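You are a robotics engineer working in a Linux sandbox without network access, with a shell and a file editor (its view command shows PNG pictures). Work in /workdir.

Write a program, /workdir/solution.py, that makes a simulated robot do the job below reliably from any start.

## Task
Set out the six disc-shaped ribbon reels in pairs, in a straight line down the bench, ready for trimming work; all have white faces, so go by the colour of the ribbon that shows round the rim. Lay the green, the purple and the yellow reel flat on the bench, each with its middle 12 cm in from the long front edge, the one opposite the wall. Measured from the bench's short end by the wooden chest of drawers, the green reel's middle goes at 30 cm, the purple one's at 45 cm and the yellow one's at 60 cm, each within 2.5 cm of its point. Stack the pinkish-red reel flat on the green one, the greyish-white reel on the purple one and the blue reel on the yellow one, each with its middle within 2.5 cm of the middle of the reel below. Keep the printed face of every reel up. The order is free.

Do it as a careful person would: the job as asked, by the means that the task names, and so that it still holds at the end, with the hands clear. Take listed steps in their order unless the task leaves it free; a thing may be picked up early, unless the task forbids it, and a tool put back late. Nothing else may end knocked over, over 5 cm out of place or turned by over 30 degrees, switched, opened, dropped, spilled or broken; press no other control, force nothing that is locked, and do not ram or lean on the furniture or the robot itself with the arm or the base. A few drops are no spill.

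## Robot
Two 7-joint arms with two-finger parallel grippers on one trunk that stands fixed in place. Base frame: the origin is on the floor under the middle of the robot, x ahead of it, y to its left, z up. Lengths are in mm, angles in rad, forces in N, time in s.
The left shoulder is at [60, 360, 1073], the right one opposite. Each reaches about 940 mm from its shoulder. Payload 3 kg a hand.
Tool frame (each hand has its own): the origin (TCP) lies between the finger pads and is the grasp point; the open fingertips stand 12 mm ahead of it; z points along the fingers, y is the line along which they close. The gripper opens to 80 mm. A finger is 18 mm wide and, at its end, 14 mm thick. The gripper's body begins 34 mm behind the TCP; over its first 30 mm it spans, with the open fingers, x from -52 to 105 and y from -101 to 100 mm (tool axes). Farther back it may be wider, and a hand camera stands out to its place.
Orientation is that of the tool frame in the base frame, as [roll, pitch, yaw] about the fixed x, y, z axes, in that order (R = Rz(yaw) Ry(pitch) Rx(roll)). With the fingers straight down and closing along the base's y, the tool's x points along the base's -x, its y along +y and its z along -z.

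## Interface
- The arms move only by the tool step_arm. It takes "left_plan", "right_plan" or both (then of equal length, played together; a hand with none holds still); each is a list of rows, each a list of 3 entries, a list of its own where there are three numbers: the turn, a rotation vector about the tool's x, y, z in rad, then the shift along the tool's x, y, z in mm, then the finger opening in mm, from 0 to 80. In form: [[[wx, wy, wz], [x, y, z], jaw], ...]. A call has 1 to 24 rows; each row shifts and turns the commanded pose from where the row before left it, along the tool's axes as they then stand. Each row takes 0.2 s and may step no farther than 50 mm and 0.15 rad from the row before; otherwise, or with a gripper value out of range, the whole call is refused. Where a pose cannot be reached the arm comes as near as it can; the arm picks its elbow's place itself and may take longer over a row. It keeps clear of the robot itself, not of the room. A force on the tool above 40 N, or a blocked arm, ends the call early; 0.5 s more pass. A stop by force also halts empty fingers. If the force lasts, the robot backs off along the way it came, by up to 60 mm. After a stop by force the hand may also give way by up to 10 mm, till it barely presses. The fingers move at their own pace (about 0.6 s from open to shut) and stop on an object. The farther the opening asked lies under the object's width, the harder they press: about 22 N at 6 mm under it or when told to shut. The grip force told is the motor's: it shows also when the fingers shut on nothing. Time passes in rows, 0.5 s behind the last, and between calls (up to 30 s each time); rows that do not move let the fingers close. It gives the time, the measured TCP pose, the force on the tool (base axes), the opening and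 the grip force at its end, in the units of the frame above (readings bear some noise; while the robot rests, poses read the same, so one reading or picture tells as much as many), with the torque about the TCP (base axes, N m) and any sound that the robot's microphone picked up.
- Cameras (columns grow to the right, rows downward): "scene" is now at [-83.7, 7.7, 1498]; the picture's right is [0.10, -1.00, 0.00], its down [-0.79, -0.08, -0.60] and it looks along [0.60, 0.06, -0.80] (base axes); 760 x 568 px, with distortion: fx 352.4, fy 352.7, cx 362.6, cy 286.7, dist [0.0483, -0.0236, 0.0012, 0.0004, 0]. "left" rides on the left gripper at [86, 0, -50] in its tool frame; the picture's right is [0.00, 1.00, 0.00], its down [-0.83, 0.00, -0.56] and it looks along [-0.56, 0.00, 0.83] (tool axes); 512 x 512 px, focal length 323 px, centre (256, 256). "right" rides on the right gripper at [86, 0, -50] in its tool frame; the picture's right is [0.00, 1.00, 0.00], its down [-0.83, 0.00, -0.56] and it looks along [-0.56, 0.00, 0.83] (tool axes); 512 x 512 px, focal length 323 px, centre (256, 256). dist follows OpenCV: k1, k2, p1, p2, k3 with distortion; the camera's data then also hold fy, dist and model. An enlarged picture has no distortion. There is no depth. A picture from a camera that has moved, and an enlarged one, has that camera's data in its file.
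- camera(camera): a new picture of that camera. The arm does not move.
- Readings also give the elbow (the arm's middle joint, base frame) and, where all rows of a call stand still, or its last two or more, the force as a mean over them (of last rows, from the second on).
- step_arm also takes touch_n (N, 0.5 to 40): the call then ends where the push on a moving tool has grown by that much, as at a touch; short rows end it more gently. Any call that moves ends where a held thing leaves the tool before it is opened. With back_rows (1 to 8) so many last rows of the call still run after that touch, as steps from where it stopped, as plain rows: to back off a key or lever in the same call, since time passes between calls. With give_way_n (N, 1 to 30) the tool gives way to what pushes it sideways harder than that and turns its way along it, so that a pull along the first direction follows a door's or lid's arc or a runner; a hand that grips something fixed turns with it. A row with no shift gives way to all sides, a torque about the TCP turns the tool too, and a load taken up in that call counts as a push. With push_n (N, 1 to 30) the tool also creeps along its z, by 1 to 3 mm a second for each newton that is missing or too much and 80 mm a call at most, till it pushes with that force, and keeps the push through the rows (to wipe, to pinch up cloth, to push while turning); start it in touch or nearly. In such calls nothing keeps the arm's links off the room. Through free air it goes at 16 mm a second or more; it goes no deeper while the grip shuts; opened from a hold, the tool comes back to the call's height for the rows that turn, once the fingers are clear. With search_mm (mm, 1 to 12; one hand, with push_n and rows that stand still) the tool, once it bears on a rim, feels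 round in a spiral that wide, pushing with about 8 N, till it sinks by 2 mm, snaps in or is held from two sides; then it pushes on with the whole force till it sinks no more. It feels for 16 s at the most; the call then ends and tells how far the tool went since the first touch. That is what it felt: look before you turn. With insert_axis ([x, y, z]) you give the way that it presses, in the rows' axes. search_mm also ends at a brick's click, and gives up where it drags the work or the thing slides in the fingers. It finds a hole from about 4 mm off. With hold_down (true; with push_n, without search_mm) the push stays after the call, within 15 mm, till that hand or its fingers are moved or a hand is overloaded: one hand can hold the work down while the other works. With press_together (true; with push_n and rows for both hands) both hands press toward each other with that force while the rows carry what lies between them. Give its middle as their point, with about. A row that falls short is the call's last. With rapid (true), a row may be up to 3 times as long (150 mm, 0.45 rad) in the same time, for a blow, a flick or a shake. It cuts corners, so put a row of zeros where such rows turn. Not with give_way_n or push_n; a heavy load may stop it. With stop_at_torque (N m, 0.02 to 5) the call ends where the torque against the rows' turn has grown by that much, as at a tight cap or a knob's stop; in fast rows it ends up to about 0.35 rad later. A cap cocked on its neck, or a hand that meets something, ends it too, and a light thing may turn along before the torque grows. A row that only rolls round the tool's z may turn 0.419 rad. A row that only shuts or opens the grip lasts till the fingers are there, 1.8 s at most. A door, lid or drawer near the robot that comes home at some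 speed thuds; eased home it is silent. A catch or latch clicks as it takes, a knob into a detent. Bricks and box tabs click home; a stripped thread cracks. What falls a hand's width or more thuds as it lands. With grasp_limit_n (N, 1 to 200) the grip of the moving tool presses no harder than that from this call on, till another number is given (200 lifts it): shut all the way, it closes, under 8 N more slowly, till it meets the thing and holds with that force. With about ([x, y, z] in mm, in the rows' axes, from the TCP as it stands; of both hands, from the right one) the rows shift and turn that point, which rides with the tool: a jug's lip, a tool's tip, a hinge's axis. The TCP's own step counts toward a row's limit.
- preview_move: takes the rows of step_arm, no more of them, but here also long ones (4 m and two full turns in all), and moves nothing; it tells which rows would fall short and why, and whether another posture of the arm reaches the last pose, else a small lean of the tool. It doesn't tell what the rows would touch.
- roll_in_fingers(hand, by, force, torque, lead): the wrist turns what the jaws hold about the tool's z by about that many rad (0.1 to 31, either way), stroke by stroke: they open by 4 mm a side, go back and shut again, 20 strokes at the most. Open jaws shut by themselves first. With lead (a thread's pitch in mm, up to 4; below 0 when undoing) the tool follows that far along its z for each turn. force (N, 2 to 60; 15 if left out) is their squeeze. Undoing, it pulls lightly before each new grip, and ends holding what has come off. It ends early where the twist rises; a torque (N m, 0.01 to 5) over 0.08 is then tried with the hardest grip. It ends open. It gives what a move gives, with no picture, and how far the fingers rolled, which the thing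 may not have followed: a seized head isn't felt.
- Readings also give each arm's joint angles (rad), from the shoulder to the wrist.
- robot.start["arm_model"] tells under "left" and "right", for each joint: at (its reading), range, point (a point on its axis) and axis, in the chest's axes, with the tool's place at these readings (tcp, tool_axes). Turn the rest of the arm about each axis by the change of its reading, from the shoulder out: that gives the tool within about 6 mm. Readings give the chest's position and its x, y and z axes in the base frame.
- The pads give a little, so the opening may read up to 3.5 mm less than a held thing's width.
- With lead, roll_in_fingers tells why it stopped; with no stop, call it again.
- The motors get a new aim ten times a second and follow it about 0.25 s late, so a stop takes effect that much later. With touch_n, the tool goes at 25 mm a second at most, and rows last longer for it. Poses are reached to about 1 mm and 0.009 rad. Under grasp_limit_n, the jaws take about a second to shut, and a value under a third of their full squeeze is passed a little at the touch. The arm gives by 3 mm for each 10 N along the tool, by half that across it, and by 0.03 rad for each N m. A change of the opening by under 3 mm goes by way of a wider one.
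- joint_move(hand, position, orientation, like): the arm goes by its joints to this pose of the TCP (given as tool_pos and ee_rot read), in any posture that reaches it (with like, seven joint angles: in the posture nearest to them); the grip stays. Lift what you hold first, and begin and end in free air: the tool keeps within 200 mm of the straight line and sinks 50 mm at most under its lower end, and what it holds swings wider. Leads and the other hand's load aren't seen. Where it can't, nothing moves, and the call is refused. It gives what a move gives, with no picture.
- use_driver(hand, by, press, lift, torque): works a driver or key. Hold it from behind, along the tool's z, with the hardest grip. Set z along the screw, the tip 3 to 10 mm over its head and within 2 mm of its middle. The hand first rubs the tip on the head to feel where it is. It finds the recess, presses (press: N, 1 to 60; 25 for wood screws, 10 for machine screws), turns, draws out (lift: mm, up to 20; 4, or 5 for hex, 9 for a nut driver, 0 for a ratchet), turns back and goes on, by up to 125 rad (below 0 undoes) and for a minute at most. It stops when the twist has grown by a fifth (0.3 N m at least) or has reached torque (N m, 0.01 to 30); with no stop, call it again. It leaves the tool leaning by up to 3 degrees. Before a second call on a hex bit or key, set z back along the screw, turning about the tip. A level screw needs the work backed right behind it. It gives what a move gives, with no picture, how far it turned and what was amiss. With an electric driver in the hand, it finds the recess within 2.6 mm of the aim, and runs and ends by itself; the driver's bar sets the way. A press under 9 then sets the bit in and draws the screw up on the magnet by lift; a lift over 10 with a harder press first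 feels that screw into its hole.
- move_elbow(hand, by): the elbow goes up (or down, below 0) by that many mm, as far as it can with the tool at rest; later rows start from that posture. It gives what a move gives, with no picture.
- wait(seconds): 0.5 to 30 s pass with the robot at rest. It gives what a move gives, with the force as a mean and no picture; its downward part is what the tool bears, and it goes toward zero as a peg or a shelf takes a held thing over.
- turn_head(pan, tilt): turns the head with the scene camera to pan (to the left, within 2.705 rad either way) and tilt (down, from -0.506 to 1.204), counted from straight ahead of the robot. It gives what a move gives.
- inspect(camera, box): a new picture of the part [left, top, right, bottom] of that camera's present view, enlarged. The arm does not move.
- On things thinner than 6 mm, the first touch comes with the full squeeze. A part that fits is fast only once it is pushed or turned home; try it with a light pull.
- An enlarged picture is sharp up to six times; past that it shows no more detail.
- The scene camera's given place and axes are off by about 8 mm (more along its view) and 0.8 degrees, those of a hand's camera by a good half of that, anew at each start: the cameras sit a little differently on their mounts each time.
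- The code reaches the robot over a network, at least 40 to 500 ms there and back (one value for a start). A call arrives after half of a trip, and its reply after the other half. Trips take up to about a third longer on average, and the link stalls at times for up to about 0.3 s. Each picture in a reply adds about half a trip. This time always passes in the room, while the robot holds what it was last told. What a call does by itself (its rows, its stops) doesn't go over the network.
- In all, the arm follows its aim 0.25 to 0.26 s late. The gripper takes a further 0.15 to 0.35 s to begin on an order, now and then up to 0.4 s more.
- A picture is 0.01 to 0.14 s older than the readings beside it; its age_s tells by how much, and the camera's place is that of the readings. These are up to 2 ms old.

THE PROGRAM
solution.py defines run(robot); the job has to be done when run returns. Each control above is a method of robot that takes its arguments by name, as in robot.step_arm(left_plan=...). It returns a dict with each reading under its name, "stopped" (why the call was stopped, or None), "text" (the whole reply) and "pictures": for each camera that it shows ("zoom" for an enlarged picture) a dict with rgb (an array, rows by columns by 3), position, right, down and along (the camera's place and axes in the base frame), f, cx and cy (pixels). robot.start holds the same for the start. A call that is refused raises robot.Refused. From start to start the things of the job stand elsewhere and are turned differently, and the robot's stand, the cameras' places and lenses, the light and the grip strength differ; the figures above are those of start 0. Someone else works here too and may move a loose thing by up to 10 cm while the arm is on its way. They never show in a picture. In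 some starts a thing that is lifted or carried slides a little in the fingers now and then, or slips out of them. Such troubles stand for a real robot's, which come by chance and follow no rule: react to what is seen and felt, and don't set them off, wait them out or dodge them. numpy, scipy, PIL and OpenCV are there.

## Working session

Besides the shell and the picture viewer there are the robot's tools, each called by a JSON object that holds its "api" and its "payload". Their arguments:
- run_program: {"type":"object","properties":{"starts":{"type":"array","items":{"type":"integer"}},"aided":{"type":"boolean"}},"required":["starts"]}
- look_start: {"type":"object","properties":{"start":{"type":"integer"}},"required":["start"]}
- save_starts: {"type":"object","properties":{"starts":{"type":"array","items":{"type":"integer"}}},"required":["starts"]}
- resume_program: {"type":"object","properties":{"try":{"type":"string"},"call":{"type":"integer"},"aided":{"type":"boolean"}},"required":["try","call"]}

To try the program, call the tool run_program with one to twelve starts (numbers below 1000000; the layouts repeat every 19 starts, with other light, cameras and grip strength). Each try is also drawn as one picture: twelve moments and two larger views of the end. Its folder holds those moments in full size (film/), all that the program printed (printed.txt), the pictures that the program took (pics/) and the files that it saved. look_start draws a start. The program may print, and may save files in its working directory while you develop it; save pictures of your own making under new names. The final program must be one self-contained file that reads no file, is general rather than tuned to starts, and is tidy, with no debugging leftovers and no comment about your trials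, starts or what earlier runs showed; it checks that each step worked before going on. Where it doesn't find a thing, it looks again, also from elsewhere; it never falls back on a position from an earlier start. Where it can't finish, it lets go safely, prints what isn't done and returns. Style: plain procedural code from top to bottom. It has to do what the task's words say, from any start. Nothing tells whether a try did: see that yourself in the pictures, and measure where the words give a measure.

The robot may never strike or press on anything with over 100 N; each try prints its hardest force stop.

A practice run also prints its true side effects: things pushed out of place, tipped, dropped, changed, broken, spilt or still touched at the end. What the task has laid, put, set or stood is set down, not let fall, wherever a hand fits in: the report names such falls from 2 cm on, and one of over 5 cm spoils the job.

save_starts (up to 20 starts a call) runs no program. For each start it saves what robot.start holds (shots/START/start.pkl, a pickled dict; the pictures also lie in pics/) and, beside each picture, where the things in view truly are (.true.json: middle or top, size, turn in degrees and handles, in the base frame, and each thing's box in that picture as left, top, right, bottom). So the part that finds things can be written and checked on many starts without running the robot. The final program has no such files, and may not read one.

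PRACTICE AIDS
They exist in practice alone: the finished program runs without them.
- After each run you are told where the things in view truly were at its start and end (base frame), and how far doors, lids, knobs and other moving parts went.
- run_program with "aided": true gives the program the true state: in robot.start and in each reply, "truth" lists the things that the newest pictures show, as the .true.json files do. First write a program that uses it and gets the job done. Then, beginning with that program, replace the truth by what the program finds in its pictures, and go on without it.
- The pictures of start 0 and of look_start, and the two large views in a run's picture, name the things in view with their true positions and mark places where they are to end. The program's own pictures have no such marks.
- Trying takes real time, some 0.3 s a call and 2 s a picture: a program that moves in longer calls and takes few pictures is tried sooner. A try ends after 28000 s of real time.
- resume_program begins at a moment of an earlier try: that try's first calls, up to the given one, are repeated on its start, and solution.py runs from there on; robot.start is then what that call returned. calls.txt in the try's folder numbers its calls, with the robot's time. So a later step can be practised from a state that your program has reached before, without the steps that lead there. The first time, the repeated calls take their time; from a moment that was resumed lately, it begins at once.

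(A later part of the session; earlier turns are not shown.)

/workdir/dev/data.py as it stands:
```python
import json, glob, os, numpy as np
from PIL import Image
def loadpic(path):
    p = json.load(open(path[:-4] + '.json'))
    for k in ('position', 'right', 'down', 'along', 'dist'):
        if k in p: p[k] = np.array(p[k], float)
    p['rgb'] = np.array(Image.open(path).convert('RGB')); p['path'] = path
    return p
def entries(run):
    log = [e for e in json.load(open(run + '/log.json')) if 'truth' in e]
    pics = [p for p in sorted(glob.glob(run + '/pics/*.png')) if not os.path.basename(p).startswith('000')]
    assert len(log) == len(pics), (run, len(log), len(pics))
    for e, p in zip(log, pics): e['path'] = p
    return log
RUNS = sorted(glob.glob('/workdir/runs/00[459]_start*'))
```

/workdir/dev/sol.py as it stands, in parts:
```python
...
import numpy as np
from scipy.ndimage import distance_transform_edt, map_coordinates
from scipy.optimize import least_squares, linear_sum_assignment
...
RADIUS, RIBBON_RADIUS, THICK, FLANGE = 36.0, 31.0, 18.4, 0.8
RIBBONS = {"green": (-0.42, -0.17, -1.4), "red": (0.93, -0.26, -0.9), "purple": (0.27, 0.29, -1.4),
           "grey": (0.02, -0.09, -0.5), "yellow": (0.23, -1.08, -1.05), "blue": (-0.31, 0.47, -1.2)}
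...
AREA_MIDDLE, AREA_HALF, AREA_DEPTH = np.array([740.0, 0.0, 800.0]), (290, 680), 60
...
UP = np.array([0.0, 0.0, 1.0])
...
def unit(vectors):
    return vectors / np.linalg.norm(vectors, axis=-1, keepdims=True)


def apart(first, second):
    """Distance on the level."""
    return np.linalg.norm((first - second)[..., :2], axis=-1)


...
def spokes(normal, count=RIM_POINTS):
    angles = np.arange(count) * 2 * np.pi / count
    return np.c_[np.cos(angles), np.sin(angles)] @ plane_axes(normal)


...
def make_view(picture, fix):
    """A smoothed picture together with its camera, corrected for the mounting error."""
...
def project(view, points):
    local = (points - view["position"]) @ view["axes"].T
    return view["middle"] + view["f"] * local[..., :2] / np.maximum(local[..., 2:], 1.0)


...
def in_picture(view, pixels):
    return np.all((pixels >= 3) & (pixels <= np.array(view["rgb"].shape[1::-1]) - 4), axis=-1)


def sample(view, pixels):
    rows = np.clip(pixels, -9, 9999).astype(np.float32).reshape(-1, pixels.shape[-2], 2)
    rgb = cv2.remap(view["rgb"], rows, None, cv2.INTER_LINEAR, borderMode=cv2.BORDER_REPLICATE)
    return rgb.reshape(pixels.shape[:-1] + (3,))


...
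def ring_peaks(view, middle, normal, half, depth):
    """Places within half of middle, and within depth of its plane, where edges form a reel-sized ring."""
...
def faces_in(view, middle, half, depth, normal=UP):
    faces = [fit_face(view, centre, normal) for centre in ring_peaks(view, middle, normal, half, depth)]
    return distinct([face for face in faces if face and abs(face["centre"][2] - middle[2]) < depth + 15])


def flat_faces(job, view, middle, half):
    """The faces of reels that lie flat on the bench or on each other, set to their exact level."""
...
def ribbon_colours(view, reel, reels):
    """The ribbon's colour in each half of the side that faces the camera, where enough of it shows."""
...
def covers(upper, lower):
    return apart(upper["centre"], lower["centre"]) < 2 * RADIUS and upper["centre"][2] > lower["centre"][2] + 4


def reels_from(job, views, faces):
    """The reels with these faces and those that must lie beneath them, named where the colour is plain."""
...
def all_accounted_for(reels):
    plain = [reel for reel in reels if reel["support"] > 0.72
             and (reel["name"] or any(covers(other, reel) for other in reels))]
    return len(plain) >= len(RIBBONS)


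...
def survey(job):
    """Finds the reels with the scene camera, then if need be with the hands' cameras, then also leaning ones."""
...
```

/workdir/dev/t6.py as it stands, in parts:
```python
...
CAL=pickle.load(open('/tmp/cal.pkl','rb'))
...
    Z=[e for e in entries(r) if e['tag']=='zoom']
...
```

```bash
    return [face for view in views for face in faces_in(view, AREA_MIDDLE, AREA_HALF, AREA_DEPTH)]


def calibrate_hand(job, hand, near):
    """Calibrates a hand's camera on the reels around a place; gives their exact places, or none if it fails."""
    faces, owners, places = [], [], []
    for turn, lean, offset in CALIBRATION_VIEWS:
        axes = tool_axes(bearing(hand, near) + turn, lean)
        if not move(job, hand, near - axes @ offset, axes, rest=2):
            break
        faces += [face for face in faces_in(camera_view(job, hand), near, (230, 230), 30) if face["support"] > 0.8]
    park(job, hand)
    for face in faces:
        if all(apart(face["centre"], place) > 35 for place in places):
            places.append(np.r_[face["centre"][:2], np.median([other["centre"][2] for other in faces])])
        owners.append(apart(np.array(places), face["centre"]).argmin())
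    if len(faces) < 5:
        return []
    job.fix[hand], places, fits = adjust_camera(faces, owners, np.array(places), 50)
    sightings = np.bincount(owners, fits)
    return list(places[sightings >= 2]) if sightings.max() >= 5 else []


def calibrate(job):
    """Calibrates both hands' cameras and by them the scene camera, and finds the bench's height."""
    seeds = rough_faces(scene_views(job)) or rough_faces(hand_views(job))
    if not seeds:
        return False
    level = np.median([face["centre"][2] for face in seeds]) * UP
    seeds = [along_sight(face["view"], face["centre"], level) for face in seeds]
    job.bench = level[2] - THICK
    places = []
    for hand in SIDES:
        found = calibrate_hand(job, hand, min(seeds, key=lambda seed: apart(seed, shoulder(hand))))
        if not found:
            return False
        places += found
    places = np.array(places)
    places[:, 2] = places[:, 2].mean()
    job.bench = places[0, 2] - THICK
    faces, owners = [], []
    for face in rough_faces(scene_views(job)):
        distances = apart(places, along_sight(face["view"], face["centre"], places[0]))
        if distances.min() < 45:
            faces.append(face)
            owners.append(distances.argmin())
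    if len(set(owners)) < 3:
        return False
    job.fix["scene"], _, fits = adjust_camera(faces, owners, places, 0.7)
    return len(set(np.array(owners)[fits])) >= 3


def edge_map(job, views, reels):
    """The bench from above: a grid on its top, and where that shows an edge which is no reel's."""
    grid = plane_grid(np.r_[AREA_MIDDLE[:2], job.bench], UP, AREA_HALF, MAP_CELL)
    weights = np.array([in_picture(view, project(view, grid)) for view in views])[..., None]
    tones = np.array([np.log(sample(view, project(view, grid)) + 10) for view in views])
    plan = (weights * tones).sum(0) / np.maximum(weights.sum(0), 1)
    edges = cv2.Canny((45 * plan).astype(np.uint8), 14, 22) > 0
    for reel in reels:
        for place in (reel["centre"], along_sight(views[0], reel["centre"], job.bench * UP)):
            edges &= apart(grid, place) > RADIUS + 12
    return grid, edges


def measure_bench(job):
    """Finds the bench's front corner by the chest of drawers, and where other things stand on it."""
    reels = survey(job)
    if len(reels) < 3:
        return False
    grid, edges = edge_map(job, scene_views(job), reels)
    x, y = grid[..., 0], grid[..., 1]
    middle = np.median([reel["centre"] for reel in reels], axis=0)
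    front = np.where(edges & (x < middle[0]), x, 0).max(0)
    shown = (front > 0) & (np.abs(y[0] - middle[1] + 150) < 400)
    if shown.sum() < 200:
        return False
    slope, offset = siegelslopes(front[shown], y[0, shown])
    job.inward, job.lengthwise = unit(np.array([[1, -slope, 0], [slope, 1, 0]]))
    origin = np.array([offset, 0, job.bench])
    inward, lengthwise = (grid - origin) @ job.inward, (grid - origin) @ job.lengthwise
    ends = np.where(edges & (y < middle[1]) & (inward > 15) & (inward < 200), lengthwise, -np.inf).max(1)
    ends = ends[np.isfinite(ends)]
    straight = np.mean(np.abs(front - slope * y[0] - offset)[shown] < 4) > 0.7
    if not straight or len(ends) < 40 or np.mean(np.abs(ends - np.median(ends)) < 4) < 0.7:
        return False
    job.corner = origin + np.median(ends) * job.lengthwise
    taken = np.maximum.accumulate(edges & (inward > 15) & (lengthwise > np.median(ends) + 10), axis=0)
    taken = cv2.morphologyEx(taken.astype(np.uint8), cv2.MORPH_CLOSE, np.ones((1, 11))) > 0
    job.clutter = MAP_CELL * (distance_transform_edt(~taken) - distance_transform_edt(taken))
    return True


def bench_point(job, from_front, from_end):
    """The centre of the face of a reel that lies on the bench there."""
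    return job.corner + from_front * job.inward + from_end * job.lengthwise + THICK * UP


# ---------------------------------------------------------------- planning

def from_clutter(job, points):
    """Distance on the level from the other things on the bench; below zero among them."""
    cells = (points[..., :2] - AREA_MIDDLE[:2] + AREA_HALF) / MAP_CELL
    return map_coordinates(job.clutter, np.moveaxis(cells, -1, 0), order=1, mode="nearest")


def pose_costs(job, hand, positions, axes, reels):
    """How near poses come to the end of the arm's reach and to other things; infinite where they fail."""
    wrist = positions - HAND_LENGTH * axes[..., 2] - shoulder(hand)
    along = (wrist * axes[..., 2]).sum(-1)
    spare = ARM_LENGTH - np.hypot(np.sqrt((wrist ** 2).sum(-1) - along ** 2) - WRIST_OFFSET, along)
    points = positions[..., None, :] + HAND_OUTLINE @ np.swapaxes(axes, -1, -2)
    height = points[..., 2] - job.bench
    gap = np.full(spare.shape, np.inf)
    for reel in reels:
        above = (points - reel["centre"]) @ reel["normal"]
        gap = np.minimum(gap, np.maximum(apart(points, reel["centre"]) - RADIUS, above).min(-1))
    # The other things' heights are unknown; they are taken to rise steeply from their outline.
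    outside = from_clutter(job, points)
    room = np.maximum(outside, outside + (height - 45) / 3).min(-1)
    cost = 2 * np.maximum(30 - spare, 0) + 4 * np.maximum(12 - gap, 0) + 2 * np.maximum(12 - room, 0)
    return np.where((spare > 4) & (gap > 2) & (height.min(-1) > 0.5), cost, np.inf)


def grip_options(job, hand, centre, normal, reels):
    """The tool's axes, relative to a reel there, for every lean and turn, and what each costs."""
    lean, turn = np.meshgrid(LEANS, SIDES[hand] * TURNS, indexing="ij")
    axes = tool_axes(bearing(hand, centre) + turn, lean)
    cost = pose_costs(job, hand, centre - GRIP_DEPTH * normal, tilt_to(normal) @ axes, reels)
    cost += 30 * np.abs(lean) + 4 * np.abs(turn) + 15 * job.misses * job.random.random(cost.shape)
    return axes, np.where((lean == 0) | (np.sign(lean) * np.cos(turn) > 0.6), cost, np.inf)


def plan_carry(job, reel, target, others):
    """The hand, and its axes at both ends, that best take a reel to a target; None if neither can."""
    plans = []
    for hand in SIDES:
        pick_axes, pick = grip_options(job, hand, reel["centre"], reel["normal"], others)
        place_axes, place = grip_options(job, hand, target, UP, others)
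        total = pick.min(1) + place.min(1)
        lean = total.argmin()
        if np.isfinite(total[lean]):
            plans.append(SimpleNamespace(cost=total[lean], hand=hand, reel=reel, target=target, others=others,
                                         pick=pick_axes[lean, pick[lean].argmin()],
                                         place=place_axes[lean, place[lean].argmin()]))
    return min(plans, key=lambda plan: plan.cost, default=None)


def plan_route(job, plan):
    """Poses for a low carry that stays over the bench and, where it can, goes round the other reels."""
    height = job.bench + CARRY_HEIGHT + THICK - GRIP_DEPTH
    start, end = ((np.r_[point[:2], height], axes) for point, axes in
                  ((plan.reel["centre"], plan.pick), (plan.target, plan.place)))
    routes = []
    for position, axes in zip(*poses_between(plan.hand, start, end, np.array([0.25, 0.5, 0.75]))):
        for detour in [np.zeros(3), *np.multiply.outer((30, 60, 100, 140), spokes(UP, 8)).reshape(-1, 3)]:
            route = [start, (position + detour, axes), end]
            legs = [poses_between(plan.hand, *leg, np.linspace(0, 1, 12)) for leg in (route[:2], route[1:])]
            points, frames = (np.concatenate(part) for part in zip(*legs))
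            cost = 0.1 * apart(points[1:], points[:-1]).sum()
            cost += 5 * max(RADIUS + 15 - ((points - job.corner) @ job.inward).min(), 0)
            rise = 0
            for other in plan.others:
                distance = apart(points, other["centre"]).min()
                cost += 2 * max(2 * RADIUS + 15 - distance, 0) * (apart(other["centre"], plan.target) > RADIUS)
                if distance < 2 * RADIUS + 20:
                    top = other["centre"][2] + RADIUS * np.linalg.norm(other["normal"][:2])
                    rise = max(rise, top + 11 - job.bench - CARRY_HEIGHT)
            cost += np.minimum(pose_costs(job, plan.hand, points + rise * UP, frames, plan.others), 500).mean()
            routes.append((cost, [(position + rise * UP, axes) for position, axes in route]))
    return min(routes, key=lambda route: route[0])[1]


def goal_of(job, name):
    return next(bench_point(job, FROM_FRONT, from_end) for *pair, from_end in PAIRS if name in pair)


def target_of(job, name, named):
    """Where a reel's face belongs; None for an upper reel whose partner isn't in place."""
    lower = next(pair[0] for pair in PAIRS if name in pair)
    if name == lower:
        return goal_of(job, name)
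    return named[lower]["centre"] + THICK * UP if in_place(job, lower, named) else None


def in_place(job, name, named):
    target = target_of(job, name, named)
    return (name in named and target is not None and named[name]["normal"][2] == 1
            and np.linalg.norm(named[name]["centre"] - target) < TOLERANCE)


def unfinished(job, reels):
    named = {reel["name"]: reel for reel in reels}
    return [name for pair in PAIRS for name in pair[:2] if not in_place(job, name, named)]


def spare_spots(job, reel, reels, keep_clear):
    """Free places on the bench for a reel, the handiest first."""
    spots = np.array([bench_point(job, x, y) for x in range(70, 200, 30) for y in range(90, 1000, 30)])
    goal = goal_of(job, reel["name"])
    free = from_clutter(job, spots) > RADIUS + 30
    for place in [goal, keep_clear] + [other["centre"] for other in reels]:
        free &= apart(spots, place) > 105
    cost = apart(spots, goal) + 0.5 * apart(spots, reel["centre"])
    cost += 150 * np.any([apart(spots, goal_of(job, pair[0])) < 105 for pair in PAIRS], axis=0)
    return list(spots[free][cost[free].argsort()])


def moves_towards(job, reel, reels):
    """Moves (reel, target) that would help a reel to its place, the most direct first."""
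    named = {other["name"]: other for other in reels}
    todo = unfinished(job, reels)
    target, goal = target_of(job, reel["name"], named), goal_of(job, reel["name"])
    movable = [other for other in reels if other["name"] in todo and other is not reel
               and not any(covers(above, other) for above in reels)]
    in_the_way = [other for other in movable if apart(other["centre"], goal) < 2 * RADIUS + 15]
    neighbours = [other for other in movable if apart(other["centre"], reel["centre"]) < 150]
    if is_raised(job, reel) and (target is None or in_the_way or any(
            covers(reel, other) and other["name"] is None for other in reels)):
        order = [reel]
    elif target is None:
        order = []
    elif in_the_way:
        order = in_the_way
    else:
        yield reel, target
        order = [reel] + neighbours
    for other in order:
        for spot in spare_spots(job, other, reels, goal):
            yield other, spot


def next_plan(job, reels):
    """The next carry: reels that lie on others wrongly go first, then the pairs in their order."""
    named = {reel["name"]: reel for reel in reels}
    waiting = [named[name] for name in unfinished(job, reels) if name in named]
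    for reel in sorted(waiting, key=lambda reel: not is_raised(job, reel)):
        if not any(covers(other, reel) for other in reels):
            for moved, target in moves_towards(job, reel, reels):
                plan = plan_carry(job, moved, target, [other for other in reels if other is not moved])
                if plan:
                    return plan
    return None


# ---------------------------------------------------------------- handling a reel

def holding(job, hand):
    return abs(job.reply[hand + "_gripper_width"] - 2 * RADIUS + 1.5) < 3.5


def pick_up(job, plan):
    """Lines the fingers up on the reel by the hand's camera and grips it; tells whether it is held."""
    hand, reel = plan.hand, plan.reel
    if not move(job, hand, staging_point(hand, reel["centre"]), tilt_to(reel["normal"]) @ plan.pick):
        return False
    for _ in range(4):
        hover = reel["centre"] + (HOVER - GRIP_DEPTH) * reel["normal"]
        arrived = move(job, hand, hover, tilt_to(reel["normal"]) @ plan.pick, rest=1, touch_n=6)
        seen = arrived and settle_on(job, hand, hover) and look_closely(job, hand, reel)
        if not seen:
            return False
        lined_up = np.linalg.norm(seen["centre"] - reel["centre"]) < 2.5 and seen["normal"] @ reel["normal"] > 0.998
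        reel = seen
        if lined_up:
            break
    else:
        return False
    grip = reel["centre"] - GRIP_DEPTH * reel["normal"]
    shift(job, hand, grip - measured(job, hand)[0], touch_n=4)
    if (measured(job, hand)[0] - grip) @ reel["normal"] > 4:
        return False
    shift(job, hand, np.zeros(3), jaw=SHUT)
    return holding(job, hand)


def follow(job, hand, route):
    """Carries the held reel through the poses; tells whether it came along."""
    for position, axes in route:
        if not (move(job, hand, position, axes, jaw=SHUT, step=22) and holding(job, hand)):
            return False
    return True


def lower_to_touch(job, hand):
    """Lowers the held reel until it rests on something; gives the height of its face as it was gripped."""
    lowest = job.bench + THICK - GRIP_DEPTH - 6
    shift(job, hand, (lowest - measured(job, hand)[0][2]) * UP, jaw=SHUT, touch_n=3)
    return measured(job, hand)[0][2] + GRIP_DEPTH


def let_go(job, hand):
    """Sets down what the hand holds where it is, opens the fingers and takes the hand away."""
    if holding(job, hand):
        lower_to_touch(job, hand)
    shift(job, hand, np.zeros(3))
    park(job, hand)


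def carry(job, plan):
    """Takes a reel to its target, or back if something else is there; tells whether it could be gripped."""
    hand = plan.hand
    route = plan_route(job, plan)
    gripped = pick_up(job, plan)
    if gripped and follow(job, hand, route):
        settle_on(job, hand, route[-1][0], jaw=SHUT)
        if holding(job, hand) and lower_to_touch(job, hand) > plan.target[2] + 13 and follow(job, hand, route[::-1]):
            lower_to_touch(job, hand)
    elif gripped and holding(job, hand):
        lower_to_touch(job, hand)
    shift(job, hand, np.zeros(3))
    park(job, hand)
    return gripped


# ---------------------------------------------------------------- the job

def prepare(job):
    """Clears the view, calibrates the cameras and measures the bench; tells whether that worked."""
    for hand in SIDES:
        park(job, hand)
    for pan, tilt in ((0.0, 0.72), (-0.15, 0.8), (0.15, 0.64)):
        job.fix = {camera: np.zeros(7) for camera in ("scene", *SIDES)}
        job.robot.turn_head(pan=pan, tilt=tilt)
        job.overview = camera_view(job, "scene")
        if calibrate(job) and measure_bench(job):
            return True
    return False


def set_out(job):
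    """Moves one reel at a time and looks at the result; gives the reels that aren't in place in the end."""
    reels, idle = survey(job), 0
    for _ in range(MOST_MOVES):
        if not unfinished(job, reels) or idle == 3:
            break
        plan = next_plan(job, reels)
        idle = 0 if plan else idle + 1
        if plan:
            job.misses = 0 if carry(job, plan) else job.misses + 1
        reels = survey(job)
    return unfinished(job, reels)


def run(robot):
    job = SimpleNamespace(robot=robot, reply=robot.start, misses=0, random=np.random.default_rng(0),
                          bench=AREA_MIDDLE[2] - THICK, corner=AREA_MIDDLE - (200, 0, 0))
    job.aim = {hand: measured(job, hand) for hand in SIDES}
    try:
        if not prepare(job):
            print("Not done: the reels and the bench could not be measured, so nothing was moved.")
            return
        left_over = set_out(job)
    except robot.Refused as refusal:
        for hand in SIDES:
            let_go(job, hand)
        print(f"Not done: the robot refused a call ({refusal}), and the reels may not be in place.")
        return
    if left_over:
        print("Not done: these reels are not in place: " + ", ".join(left_over))
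    else:
        print("Done: all three pairs are in place.")
E
python3 -c "import scipy,cv2,numpy;print(scipy.__version__,cv2.__version__,numpy.__version__)"
cat > t6.py <<'E'
from data import *; from sol import *
import sol, time, sys, pickle
from multiprocessing import Pool
cv2.setNumThreads(1)
CAL=pickle.load(open('/tmp/cal.pkl','rb'))
def setup(r,k):
    cal=CAL[r]; job=SimpleNamespace(bench=cal['top']-THICK,misses=0,random=np.random.default_rng(0))
    Z=[e for e in entries(r) if e['tag']=='zoom']
    views=[make_view(loadpic(e['path']),cal['scene']) for e in Z[2*k:2*k+2 or None]]
    T={tuple(t['centre']):t for e in Z[2*k:2*k+2 or None] for t in e['truth']if 'tilt' in t}
    strip=[t['top'] for e in Z for t in e['truth'] if 'top' in t][0]
    sol.scene_views=lambda job:views; sol.hand_views=lambda job:[]
    return job,views,list(T.values()),strip
def one(r):
    job,views,T,strip=setup(r,1); t0=time.time()
    faces=[f for v in views for f in flat_faces(job,v,AREA_MIDDLE,AREA_HALF)]
    reels=reels_from(job,views,faces); t1=time.time()
    sv=sol.survey; sol.survey=lambda job:reels
    ok=measure_bench(job); sol.survey=sv
    print(r[-8:],ok,all_accounted_for(reels),(job.corner-[strip[0]-130,strip[1]-900,780]).round(1),job.lengthwise[0].round(4),[(x['name'],*((x['centre']-job.corner)[:2]).astype(int).tolist()) for x in sorted(reels,key=lambda x:x['centre'][1])],round(t1-t0,1),flush=True)
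    grid,edges=edge_map(job,views,reels)
    im=np.zeros(edges.shape+(3,),np.uint8); im[job.clutter<0]=(90,40,40); im[edges]=255
    for x in reels: im[apart(grid,x['centre'])<36]=(0,160,0)
    return im[::-1,::-1]
if __name__=='__main__':
    ims=Pool(2).map(one,RUNS,1)
    Image.fromarray(np.vstack([np.hstack(ims[i:i+2]) for i in (0,2,8,10,12)])).save('/tmp/v.png')
E
OMP_NUM_THREADS=1 timeout 570 python3 t6.py
```

```text
1.16.1 4.12.0 2.3.5
4_start1 True True [-2.   2.   0.3] -0.0 [('green', 69, 229), ('red', 222, 519), ('yellow', 222, 699), ('purple', 82, 728), ('blue', 243, 813), ('grey', 107, 853)] 1.5
4_start2 True False [-2.   4.  -0.1] 0.0 [('green', 76, 362), ('red', 214, 431), ('yellow', 200, 680), ('purple', 81, 726), ('blue', 221, 826), ('grey', 113, 853)] 1.7
4_start7 True True [-2.   4.   0.3] -0.0 [('green', 90, 374), ('red', 221, 517), ('yellow', 231, 687), ('purple', 81, 726), ('blue', 242, 815), ('grey', 98, 832)] 0.9
_start12 True True [0.  2.  0.1] 0.0 [('green', 92, 268), ('red', 203, 438), ('yellow', 202, 708), ('purple', 81, 727), ('blue', 235, 817), ('grey', 116, 843)] 1.5
_start16 True True [-2.   2.  -0.2] 0.0 [('green', 149, 213), ('red', 222, 448), ('yellow', 221, 697), ('purple', 111, 713), ('blue', 221, 827), ('grey', 106, 867)] 1.0
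5_start3 True True [ 0.   0.  -0.3] 0.0 [('green', 93, 117), ('red', 221, 519), ('yellow', 210, 701), ('purple', 63, 746), ('blue', 210, 811), ('grey', 91, 850)] 1.1
5_start5 True True [-2.   0.  -0.3] 0.0 [('green', 98, 384), ('red', 220, 573), ('yellow', 208, 713), ('purple', 88, 742), ('blue', 200, 833), ('grey', 91, 850)] 1.2
5_start8 True True [-2.   2.  -0.5] -0.0 [('green', 78, 151), ('red', 221, 518), ('yellow', 221, 698), ('purple', 69, 743), ('blue', 241, 852), ('grey', 95, 866)] 1.0
5_start9 True True [-2.   2.  -0.5] -0.0 [('green', 72, 413), ('red', 210, 559), ('yellow', 221, 697), ('purple', 62, 734), ('blue', 196, 843), ('grey', 91, 847)] 1.1
_start31 True True [ 0.   0.  -0.3] 0.0 [('green', 91, 270), ('red', 202, 440), ('yellow', 201, 710), ('purple', 80, 729), ('blue', 234, 818), ('grey', 115, 844)] 1.4
_start44 True True [ 0.00e+00  4.82e+02 -3.00e-01] 0.0 [('green', 99, -238), ('red', 222, 87), ('yellow', 199, 217), ('purple', 80, 247), ('blue', 204, 333), ('grey', 78, 364)] 1.2
_start47 True True [-2.   0.  -0.4] 0.0 [('green', 71, 413), ('red', 210, 560), ('yellow', 221, 698), ('purple', 61, 736), ('blue', 195, 845), ('grey', 91, 849)] 1.3
_start50 True False [-2.   2.   0.7] 0.0 [('green', 92, 269), ('red', 204, 439), ('yellow', 201, 708), ('purple', 80, 727), ('blue', 234, 816), ('grey', 116, 842)] 1.9
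_start59 True True [-2.   0.  -0.4] 0.0 [('green', 77, 364), ('red', 215, 432), ('yellow', 201, 683), ('purple', 82, 729), ('blue', 222, 829), ('grey', 114, 856)] 1.1
```

View /tmp/v.png

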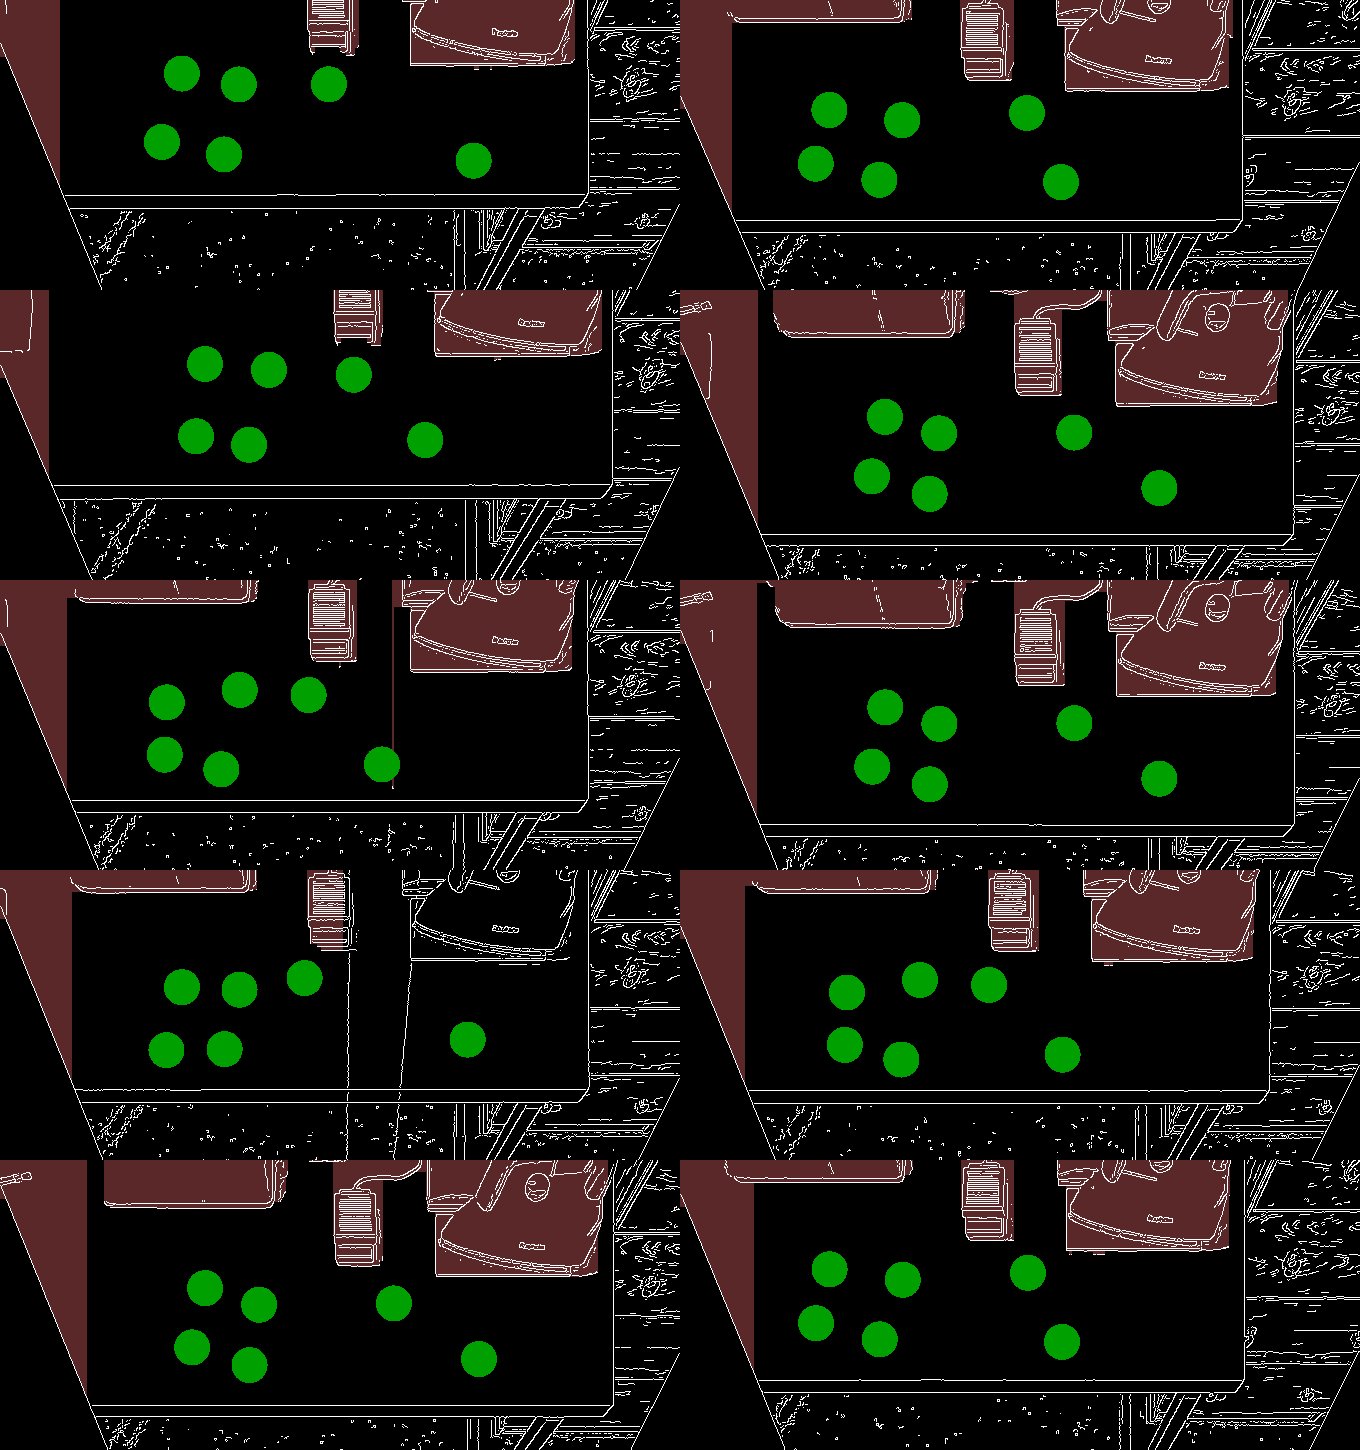

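```bash
cd /workdir/dev; python3 - <<'E'
from data import *
for r in ('009_start44','009_start59'):
    Z=[e for e in entries('/workdir/runs/'+r) if e['tag']=='zoom']
    print(r,[np.percentile(loadpic(e['path'])['rgb'],80,axis=(0,1)).astype(int).tolist() for e in Z[:8]])
s=open('sol.py').read()
a=s.index("    weights = np.array([in_picture"); b=s.index("    for reel in reels:\n        for place in (reel")
s=s[:a]+'''    edges, shown = np.zeros((2, *grid.shape[:2]), bool)
    for view in views:
        pixels = project(view, grid)
        tones = 45 * np.log(sample(view, pixels) + 10)
        edges |= (cv2.Canny(tones.astype(np.uint8), 14, 22) > 0) & in_picture(view, pixels)
        shown |= in_picture(view, pixels)
'''+s[b:]
s=s.replace("    return grid, edges\n","    return grid, edges | ~shown\n")
s=s.replace('''    ends = np.where(edges & (y < middle[1]) & (inward > 15) & (inward < 200), lengthwise, -np.inf).max(1)
''','''    beyond_reels = y < min(reel["centre"][1] for reel in reels)
    ends = np.where(edges & beyond_reels & (inward > 15) & (inward < 200), lengthwise, -np.inf).max(1)
''')
s=s.replace('''    taken = cv2.morphologyEx(taken.astype(np.uint8), cv2.MORPH_CLOSE, np.ones((1, 11))) > 0
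''','''    taken = median_filter(taken, (1, 11))
''').replace("import distance_transform_edt, map_coordinates","import distance_transform_edt, map_coordinates, median_filter")
open('sol.py','w').write(s)
E
OMP_NUM_THREADS=1 timeout 570 python3 t6.py | cut -c1-60
cat > t7.py <<'E'
from t6 import *
def two(r):
    n=len([e for e in entries(r) if e['tag']=='zoom'])//2; txt=''
    for k in range(2,n):
        job,views,T,strip=setup(r,k); t0=time.time()
        reels=survey(job); bad=[]
        for x in reels:
            t=min(T,key=lambda t:np.linalg.norm(np.array(t['centre'])+9*UP-x['centre']))
            d=np.linalg.norm(np.array(t['centre'])+9*x['normal']-x['centre']); tilt=np.degrees(np.arccos(x['normal'][2]))
            if d>4 or t['tilt'] or tilt or not x['name']: bad.append(f"{x['name']} d{d:.0f} tilt {tilt:.0f}/{t['tilt']} s{x['support']:.2f}")
        if bad or not all_accounted_for(reels) or len(reels)!=6: txt+=f"{r[-8:]} {k} n{len(reels)} {all_accounted_for(reels)} t{time.time()-t0:.0f} {bad}\n"
    print(txt,end='',flush=True)
if __name__=='__main__': Pool(2).map(two,RUNS,1)
E
OMP_NUM_THREADS=1 timeout 500 python3 t7.py
```

```text
009_start44 [[162, 185, 177], [182, 211, 212], [162, 185, 177], [164, 189, 184], [162, 186, 177], [164, 189, 184], [162, 185, 177], [165, 189, 184]]
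009_start59 [[186, 183, 163], [216, 213, 195], [186, 183, 163], [228, 226, 207], [186, 183, 163], [228, 226, 207], [186, 183, 163], [228, 226, 206]]
4_start1 True True [-2.   2.   0.3] 0.0 [('green', 69, 229),
4_start2 True False [-2.   4.  -0.1] 0.0 [('green', 76, 362)
4_start7 True True [-2.   4.   0.3] -0.0 [('green', 90, 374)
_start12 True True [0.  2.  0.1] 0.0 [('green', 92, 268), ('
_start16 True True [-2.   2.  -0.2] 0.0 [('green', 149, 213)
5_start3 True True [ 0.   0.  -0.3] 0.0 [('green', 93, 117),
5_start5 True True [-2.   0.  -0.3] 0.0 [('green', 98, 384),
5_start8 True True [-2.   2.  -0.5] -0.0 [('green', 78, 151)
5_start9 True True [-2.   2.  -0.5] 0.0 [('green', 72, 413),
_start31 True True [ 0.   0.  -0.3] 0.0 [('green', 91, 270),
_start44 True True [ 0.   2.  -0.3] 0.0 [('green', 99, 241),
_start47 True True [-2.   0.  -0.4] 0.0 [('green', 71, 413),
_start59 True True [-2.   0.  -0.4] 0.0 [('green', 77, 364),
_start50 True False [-2.   2.   0.7] 0.0 [('green', 92, 269)
4_start7 6 n6 True t1 ['purple d5 tilt 0/0 s1.00']
4_start7 7 n6 True t1 ['purple d5 tilt 0/0 s1.00']
4_start7 8 n6 True t1 ['purple d5 tilt 0/0 s1.00']
_start12 8 n6 False t25 ['None d3 tilt 22/23 s1.00', 'blue d2 tilt 17/17 s1.00', 'grey d19 tilt 0/0 s1.00', 'None d1 tilt 0/0 s1.00']
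_start16 8 n3 False t16 ['grey d19 tilt 0/0 s1.00']
4_start2 2 n6 False t13 []
4_start2 3 n6 False t13 []
4_start2 4 n6 False t14 []
4_start2 5 n6 False t15 []
4_start2 6 n6 False t15 []
4_start2 7 n6 False t14 []
4_start2 8 n6 False t14 []
5_start3 6 n6 True t1 ['purple d4 tilt 0/0 s1.00']
5_start3 7 n6 True t1 ['purple d4 tilt 0/0 s1.00']
5_start3 8 n6 True t1 ['purple d4 tilt 0/0 s1.00']
5_start3 9 n7 False t23 ['blue d10 tilt 17/17 s1.00', 'None d3 tilt 22/22 s0.96', 'grey d19 tilt 0/0 s1.00', 'None d29 tilt 0/0 s1.00']
5_start5 5 n6 True t1 ['purple d9 tilt 0/0 s1.00']
5_start5 6 n6 True t1 ['purple d9 tilt 0/0 s1.00']
5_start5 7 n6 True t1 ['purple d9 tilt 0/0 s1.00', 'yellow d5 tilt 0/0 s1.00']
5_start5 8 n7 False t21 ['blue d12 tilt 18/19 s1.00', 'None d4 tilt 20/20 s0.96', 'green d19 tilt 0/0 s1.00', 'None d24 tilt 0/0 s1.00', 'grey d12 tilt 0/0 s0.96']
5_start8 9 n6 True t27 ['blue d9 tilt 18/19 s1.00', 'grey d4 tilt 19/19 s1.00', 'green d19 tilt 0/0 s0.97']
5_start9 9 n5 False t25 ['blue d6 tilt 8/9 s0.99', 'grey d19 tilt 0/0 s1.00']
_start31 8 n6 True t44 ['blue d5 tilt 9/8 s1.00', 'grey d4 tilt 21/21 s0.85', 'None d19 tilt 0/0 s1.00']
_start44 8 n6 False t44 ['grey d4 tilt 24/25 s1.00', 'None d2 tilt 21/21 s0.93', 'green d19 tilt 0/0 s0.97', 'None d3 tilt 0/0 s0.93']
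_start47 9 n6 True t28 ['yellow d2 tilt 23/24 s1.00']
_start47 11 n6 True t2 ['None d19 tilt 0/0 s0.75']
_start47 12 n5 False t19 []
_start47 13 n6 True t15 ['blue d4 tilt 23/23 s1.00', 'None d15 tilt 0/0 s1.00']
_start59 8 n7 True t18 ['blue d12 tilt 19/20 s1.00', 'grey d3 tilt 23/23 s0.90', 'None d19 tilt 0/0 s1.00', 'None d17 tilt 0/0 s1.00', 'None d10 tilt 0/0 s0.90']
_start50 2 n6 False t50 []
_start50 3 n6 False t26 []
_start50 4 n6 False t30 ['green d4 tilt 0/0 s0.42']
_start50 5 n4 False t24 ['green d4 tilt 0/0 s0.42']
_start50 6 n4 False t29 []
_start50 7 n3 False t29 ['blue d16 tilt 0/0 s0.39', 'green d4 tilt 0/0 s0.42']
_start50 8 n3 False t24 ['grey d12 tilt 0/22 s0.38', 'None d18 tilt 0/0 s0.42']
```

```bash
cd /workdir/dev; cat > v3.py <<'E'
from t6 import *
tiles=[]
for r,k in (('005_start16',8),('005_start9',9),('009_start47',12),('005_start12',8),('005_start3',9),('009_start44',8)):
    job,views,T,strip=setup('/workdir/runs/'+r,k)
    print(r,[(t['centre'],t['tilt']) for t in T])
    row=[]
    for v in views[::-1]:
        im=np.ascontiguousarray(v['rgb'].astype(np.uint8))
        row.append(im[200:430])
    tiles.append(np.hstack(row))
Image.fromarray(np.vstack(tiles)).save('/tmp/v.png')
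E
python3 v3.py
```

```text
005_start16 [([758.0, -151.0, 789.0], 0), ([760.0, -2.0, 789.0], 0), ([760.0, 150.0, 789.0], 0), ([784.0, -160.0, 808.0], 0), ([711.0, -7.0, 803.0], 23), ([822.0, 166.0, 800.0], 18)]
005_start9 [([708.0, -199.0, 789.0], 0), ([712.0, -53.0, 789.0], 0), ([711.0, 98.0, 789.0], 0), ([725.0, -227.0, 808.0], 0), ([691.0, -5.0, 802.0], 23), ([699.0, 40.0, 813.0], 9)]
009_start47 [([710.0, -200.0, 789.0], 0), ([709.0, -51.0, 789.0], 0), ([739.0, 108.0, 789.0], 0), ([711.0, -200.0, 808.0], 0), ([686.0, 52.0, 789.0], 0), ([710.0, 99.0, 808.0], 0)]
005_start12 [([661.0, -250.0, 789.0], 0), ([661.0, -103.0, 789.0], 0), ([662.0, 50.0, 789.0], 0), ([685.0, -239.0, 808.0], 0), ([611.0, -95.0, 802.0], 23), ([662.0, -15.0, 799.0], 17)]
005_start3 [([660.0, -150.0, 789.0], 0), ([663.0, 2.0, 789.0], 0), ([660.0, 149.0, 789.0], 0), ([681.0, -162.0, 808.0], 0), ([615.0, 21.0, 802.0], 22), ([690.0, 206.0, 799.0], 17)]
009_start44 [([711.0, -200.0, 789.0], 0), ([711.0, -49.0, 789.0], 0), ([712.0, 101.0, 789.0], 0), ([690.0, -181.0, 808.0], 0), ([712.0, -1.0, 803.0], 25), ([658.0, 97.0, 801.0], 21)]
```

View /tmp/v.png

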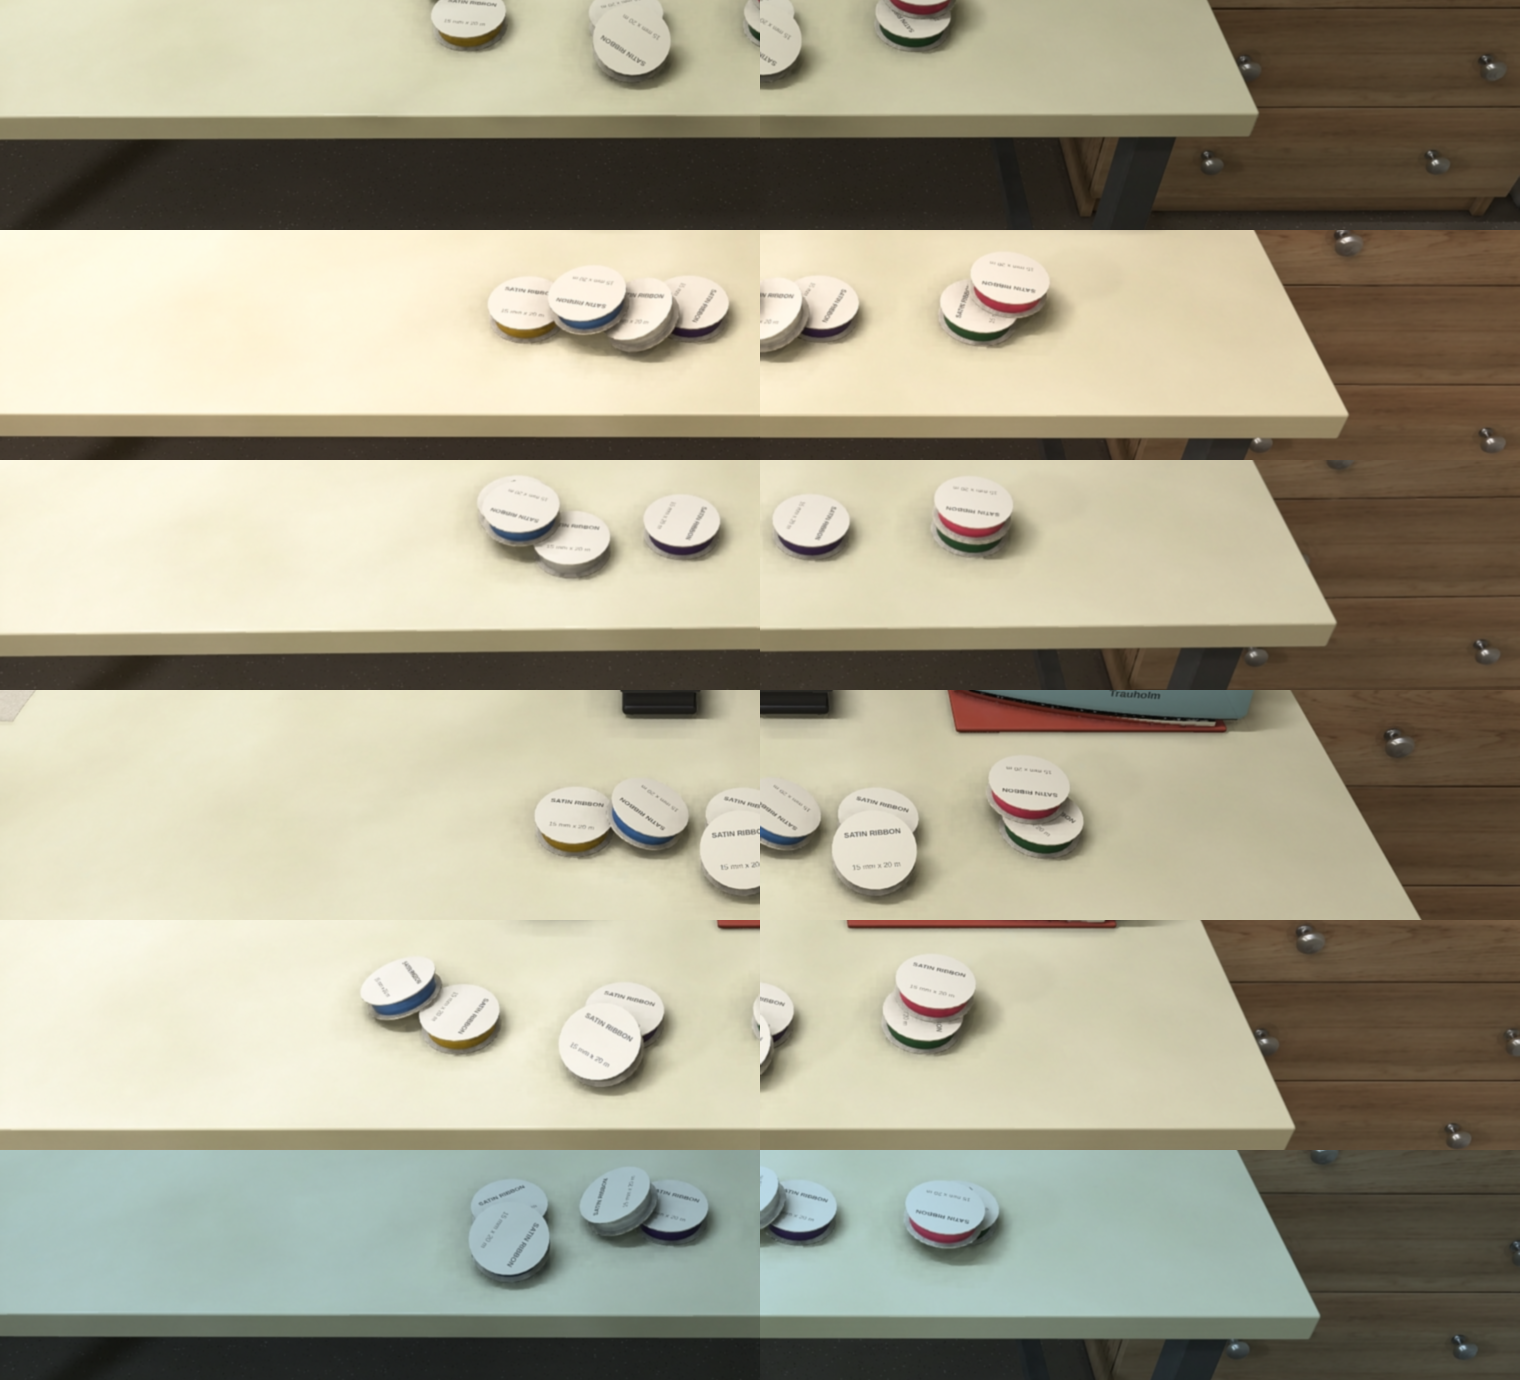

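```bash
cd /workdir/dev; cat > t8.py <<'E'
from t6 import *
np.set_printoptions(precision=2,suppress=True,linewidth=200)
job,views,T,strip=setup('/workdir/runs/005_start16',8)
for v in views:
    print('seeds',[s.astype(int).tolist() for s in ring_peaks(v, np.r_[AREA_MIDDLE[:2], job.bench + 1.5 * THICK], UP, AREA_HALF, 15)])
    for t in T:
        if t['tilt']:
            c=np.array(t['centre'])+8*UP
            F=[f for d in spokes(UP,10) for f in faces_in(v,c,(80,80),20,unit(UP+.34*d))]
            print(c,[(f['centre'].round(0).tolist(),f['normal'].round(2).tolist(),round(float(f['support']),2)) for f in F])
E
OMP_NUM_THREADS=1 python3 t8.py
cat > t9.py <<'E'
from t6 import *
def three(r):
    out=[]; n=len([e for e in entries(r) if e['tag']=='zoom'])//2
    for k in range(1,min(n,8)):
        job,views,T,strip=setup(r,k)
        reels=reels_from(job,views,[f for v in views for f in flat_faces(job,v,AREA_MIDDLE,AREA_HALF)])
        for x in reels:
            for v in views:
                c=ribbon_colours(v,x,reels)
                if len(c)==2 and x['name']: out.append((r[-8:],'scene',x['name'],any(covers(o,x) for o in reels),c))
    job,views,T,strip=setup(r,0)
    reels=reels_from(job,views,[f for v in views for f in flat_faces(job,v,AREA_MIDDLE,AREA_HALF)])
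    for e in entries(r):
        if e['tag'].startswith('cal'):
            v=make_view(loadpic(e['path']),CAL[r][e['tag'][4:]])
            F=flat_faces(job,v,AREA_MIDDLE,AREA_HALF)
            for x in reels:
                if any(apart(f['centre'],x['centre'])<6 for f in F):
                    c=ribbon_colours(v,x,reels)
                    if len(c)==2 and x['name']: out.append((r[-8:],'hand',x['name'],False,c))
    return out
if __name__=='__main__':
    np.set_printoptions(precision=2,suppress=True,linewidth=200)
    O=sum(Pool(2).map(three,RUNS,1),[])
    for cam in ('scene','hand'):
      for name in RIBBONS:
        for low in (False,True):
            C=np.array([c for o in O if o[1:4]==(cam,name,low) for c in o[4]])
            if len(C):
                e=np.linalg.norm((C-RIBBONS[name])*[1,1,.3],axis=1)
                print(cam,name,low,len(C),np.median(C,0),C.min(0),C.max(0),'err',np.percentile(e,[50,90,100]))
E
OMP_NUM_THREADS=1 timeout 500 python3 t9.py
```

```text
seeds [[794, -161, 807], [746, -150, 807], [708, -144, 822], [741, -156, 792], [798, -163, 792], [717, -146, 822], [564, -234, 792], [665, -17, 822], [564, -304, 792], [788, -160, 792], [968, -136, 792], [868, -458, 822], [953, -139, 807], [941, -122, 822], [908, -124, 792], [917, -476, 792], [786, -169, 792], [551, -374, 792], [917, -122, 792], [957, -123, 807], [739, -160, 822], [735, -475, 792], [734, -162, 822], [937, -354, 792], [605, -386, 822], [666, -475, 792], [570, -447, 822], [939, -484, 822], [535, -213, 822], [761, -171, 792], [923, -121, 822], [997, -98, 822], [940, -494, 822], [805, -475, 792], [540, -568, 822], [659, -405, 792], [645, -456, 822], [535, -245, 822], [535, -159, 822]]
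[711.  -7. 811.] []
[822. 166. 808.] []
seeds [[767, 151, 792], [711, 136, 822], [720, 139, 822], [831, 167, 792], [885, 67, 822], [679, -9, 807], [766, 0, 792], [715, -7, 792], [934, 56, 792], [961, 72, 822], [966, 64, 822], [967, 69, 822], [952, 71, 822], [961, 64, 822], [975, 67, 807], [903, 65, 822], [706, -15, 792], [815, 167, 822], [691, -6, 822], [815, 158, 792], [938, 64, 822], [921, -131, 822], [941, -122, 822], [727, -11, 807], [931, 74, 822], [947, 58, 792], [909, 58, 822], [935, 81, 792], [918, -122, 792], [908, -124, 792], [913, -115, 792], [925, -120, 822], [974, -139, 792], [934, -121, 822], [938, 74, 822], [995, 57, 792], [1047, 249, 792], [867, 67, 822], [1042, -105, 792], [931, 77, 807]]
[711.  -7. 811.] [([707.0, -7.0, 810.0], [-0.4, -0.06, 0.91], 0.76), ([707.0, -7.0, 811.0], [-0.44, -0.08, 0.9], 0.75), ([707.0, -7.0, 811.0], [-0.44, -0.08, 0.89], 0.75)]
[822. 166. 808.] [([837.0, 170.0, 797.0], [0.27, 0.09, 0.96], 1.0)]
scene green False 64 [-0.4  -0.17 -1.43] [-0.46 -0.35 -1.7 ] [-0.26 -0.11 -0.98] err [0.07 0.13 0.24]
scene green True 138 [-0.4  -0.14 -1.4 ] [-0.48 -0.35 -1.74] [ 0.   -0.09 -0.61] err [0.08 0.32 0.49]
scene red False 210 [ 0.89 -0.23 -1.05] [ 0.77 -0.41 -1.42] [ 1.   -0.18 -0.51] err [0.08 0.17 0.2 ]
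scene purple False 148 [ 0.23  0.27 -1.45] [ 0.16  0.05 -1.69] [ 0.38  0.37 -0.84] err [0.08 0.2  0.26]
scene purple True 88 [ 0.22  0.3  -1.48] [ 0.03  0.   -1.69] [ 0.28  0.38 -0.34] err [0.08 0.26 0.49]
scene grey False 216 [ 0.02 -0.09 -0.64] [ 0.   -0.26 -1.01] [ 0.14 -0.03 -0.17] err [0.05 0.15 0.2 ]
scene yellow False 182 [ 0.2  -1.01 -1.08] [ 0.17 -1.17 -1.38] [ 0.31 -0.87 -0.62] err [0.12 0.18 0.23]
scene yellow True 12 [ 0.19 -0.94 -1.21] [ 0.13 -1.08 -1.45] [ 0.23 -0.63 -1.05] err [0.16 0.29 0.46]
scene blue False 196 [-0.29  0.43 -1.2 ] [-0.41  0.22 -1.5 ] [-0.13  0.58 -0.59] err [0.1  0.19 0.31]
hand green False 2 [-0.42 -0.12 -1.35] [-0.43 -0.12 -1.37] [-0.4  -0.12 -1.34] err [0.05 0.05 0.05]
hand red False 140 [ 0.85 -0.24 -1.25] [ 0.65 -0.3  -1.72] [ 0.93 -0.15 -0.92] err [0.15 0.24 0.33]
hand purple False 22 [ 0.2   0.25 -1.56] [ 0.04  0.15 -1.7 ] [ 0.28  0.42 -1.07] err [0.12 0.13 0.29]
hand grey False 26 [ 0.02 -0.09 -1.02] [ 0.   -0.17 -1.1 ] [ 0.08 -0.05 -0.7 ] err [0.16 0.17 0.18]
hand yellow False 160 [ 0.19 -1.01 -1.13] [ 0.15 -1.14 -1.49] [ 0.27 -0.64 -0.87] err [0.09 0.24 0.44]
hand blue False 124 [-0.33  0.47 -1.3 ] [-0.42  0.26 -1.61] [-0.16  0.63 -1.  ] err [0.1  0.15 0.27]
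```

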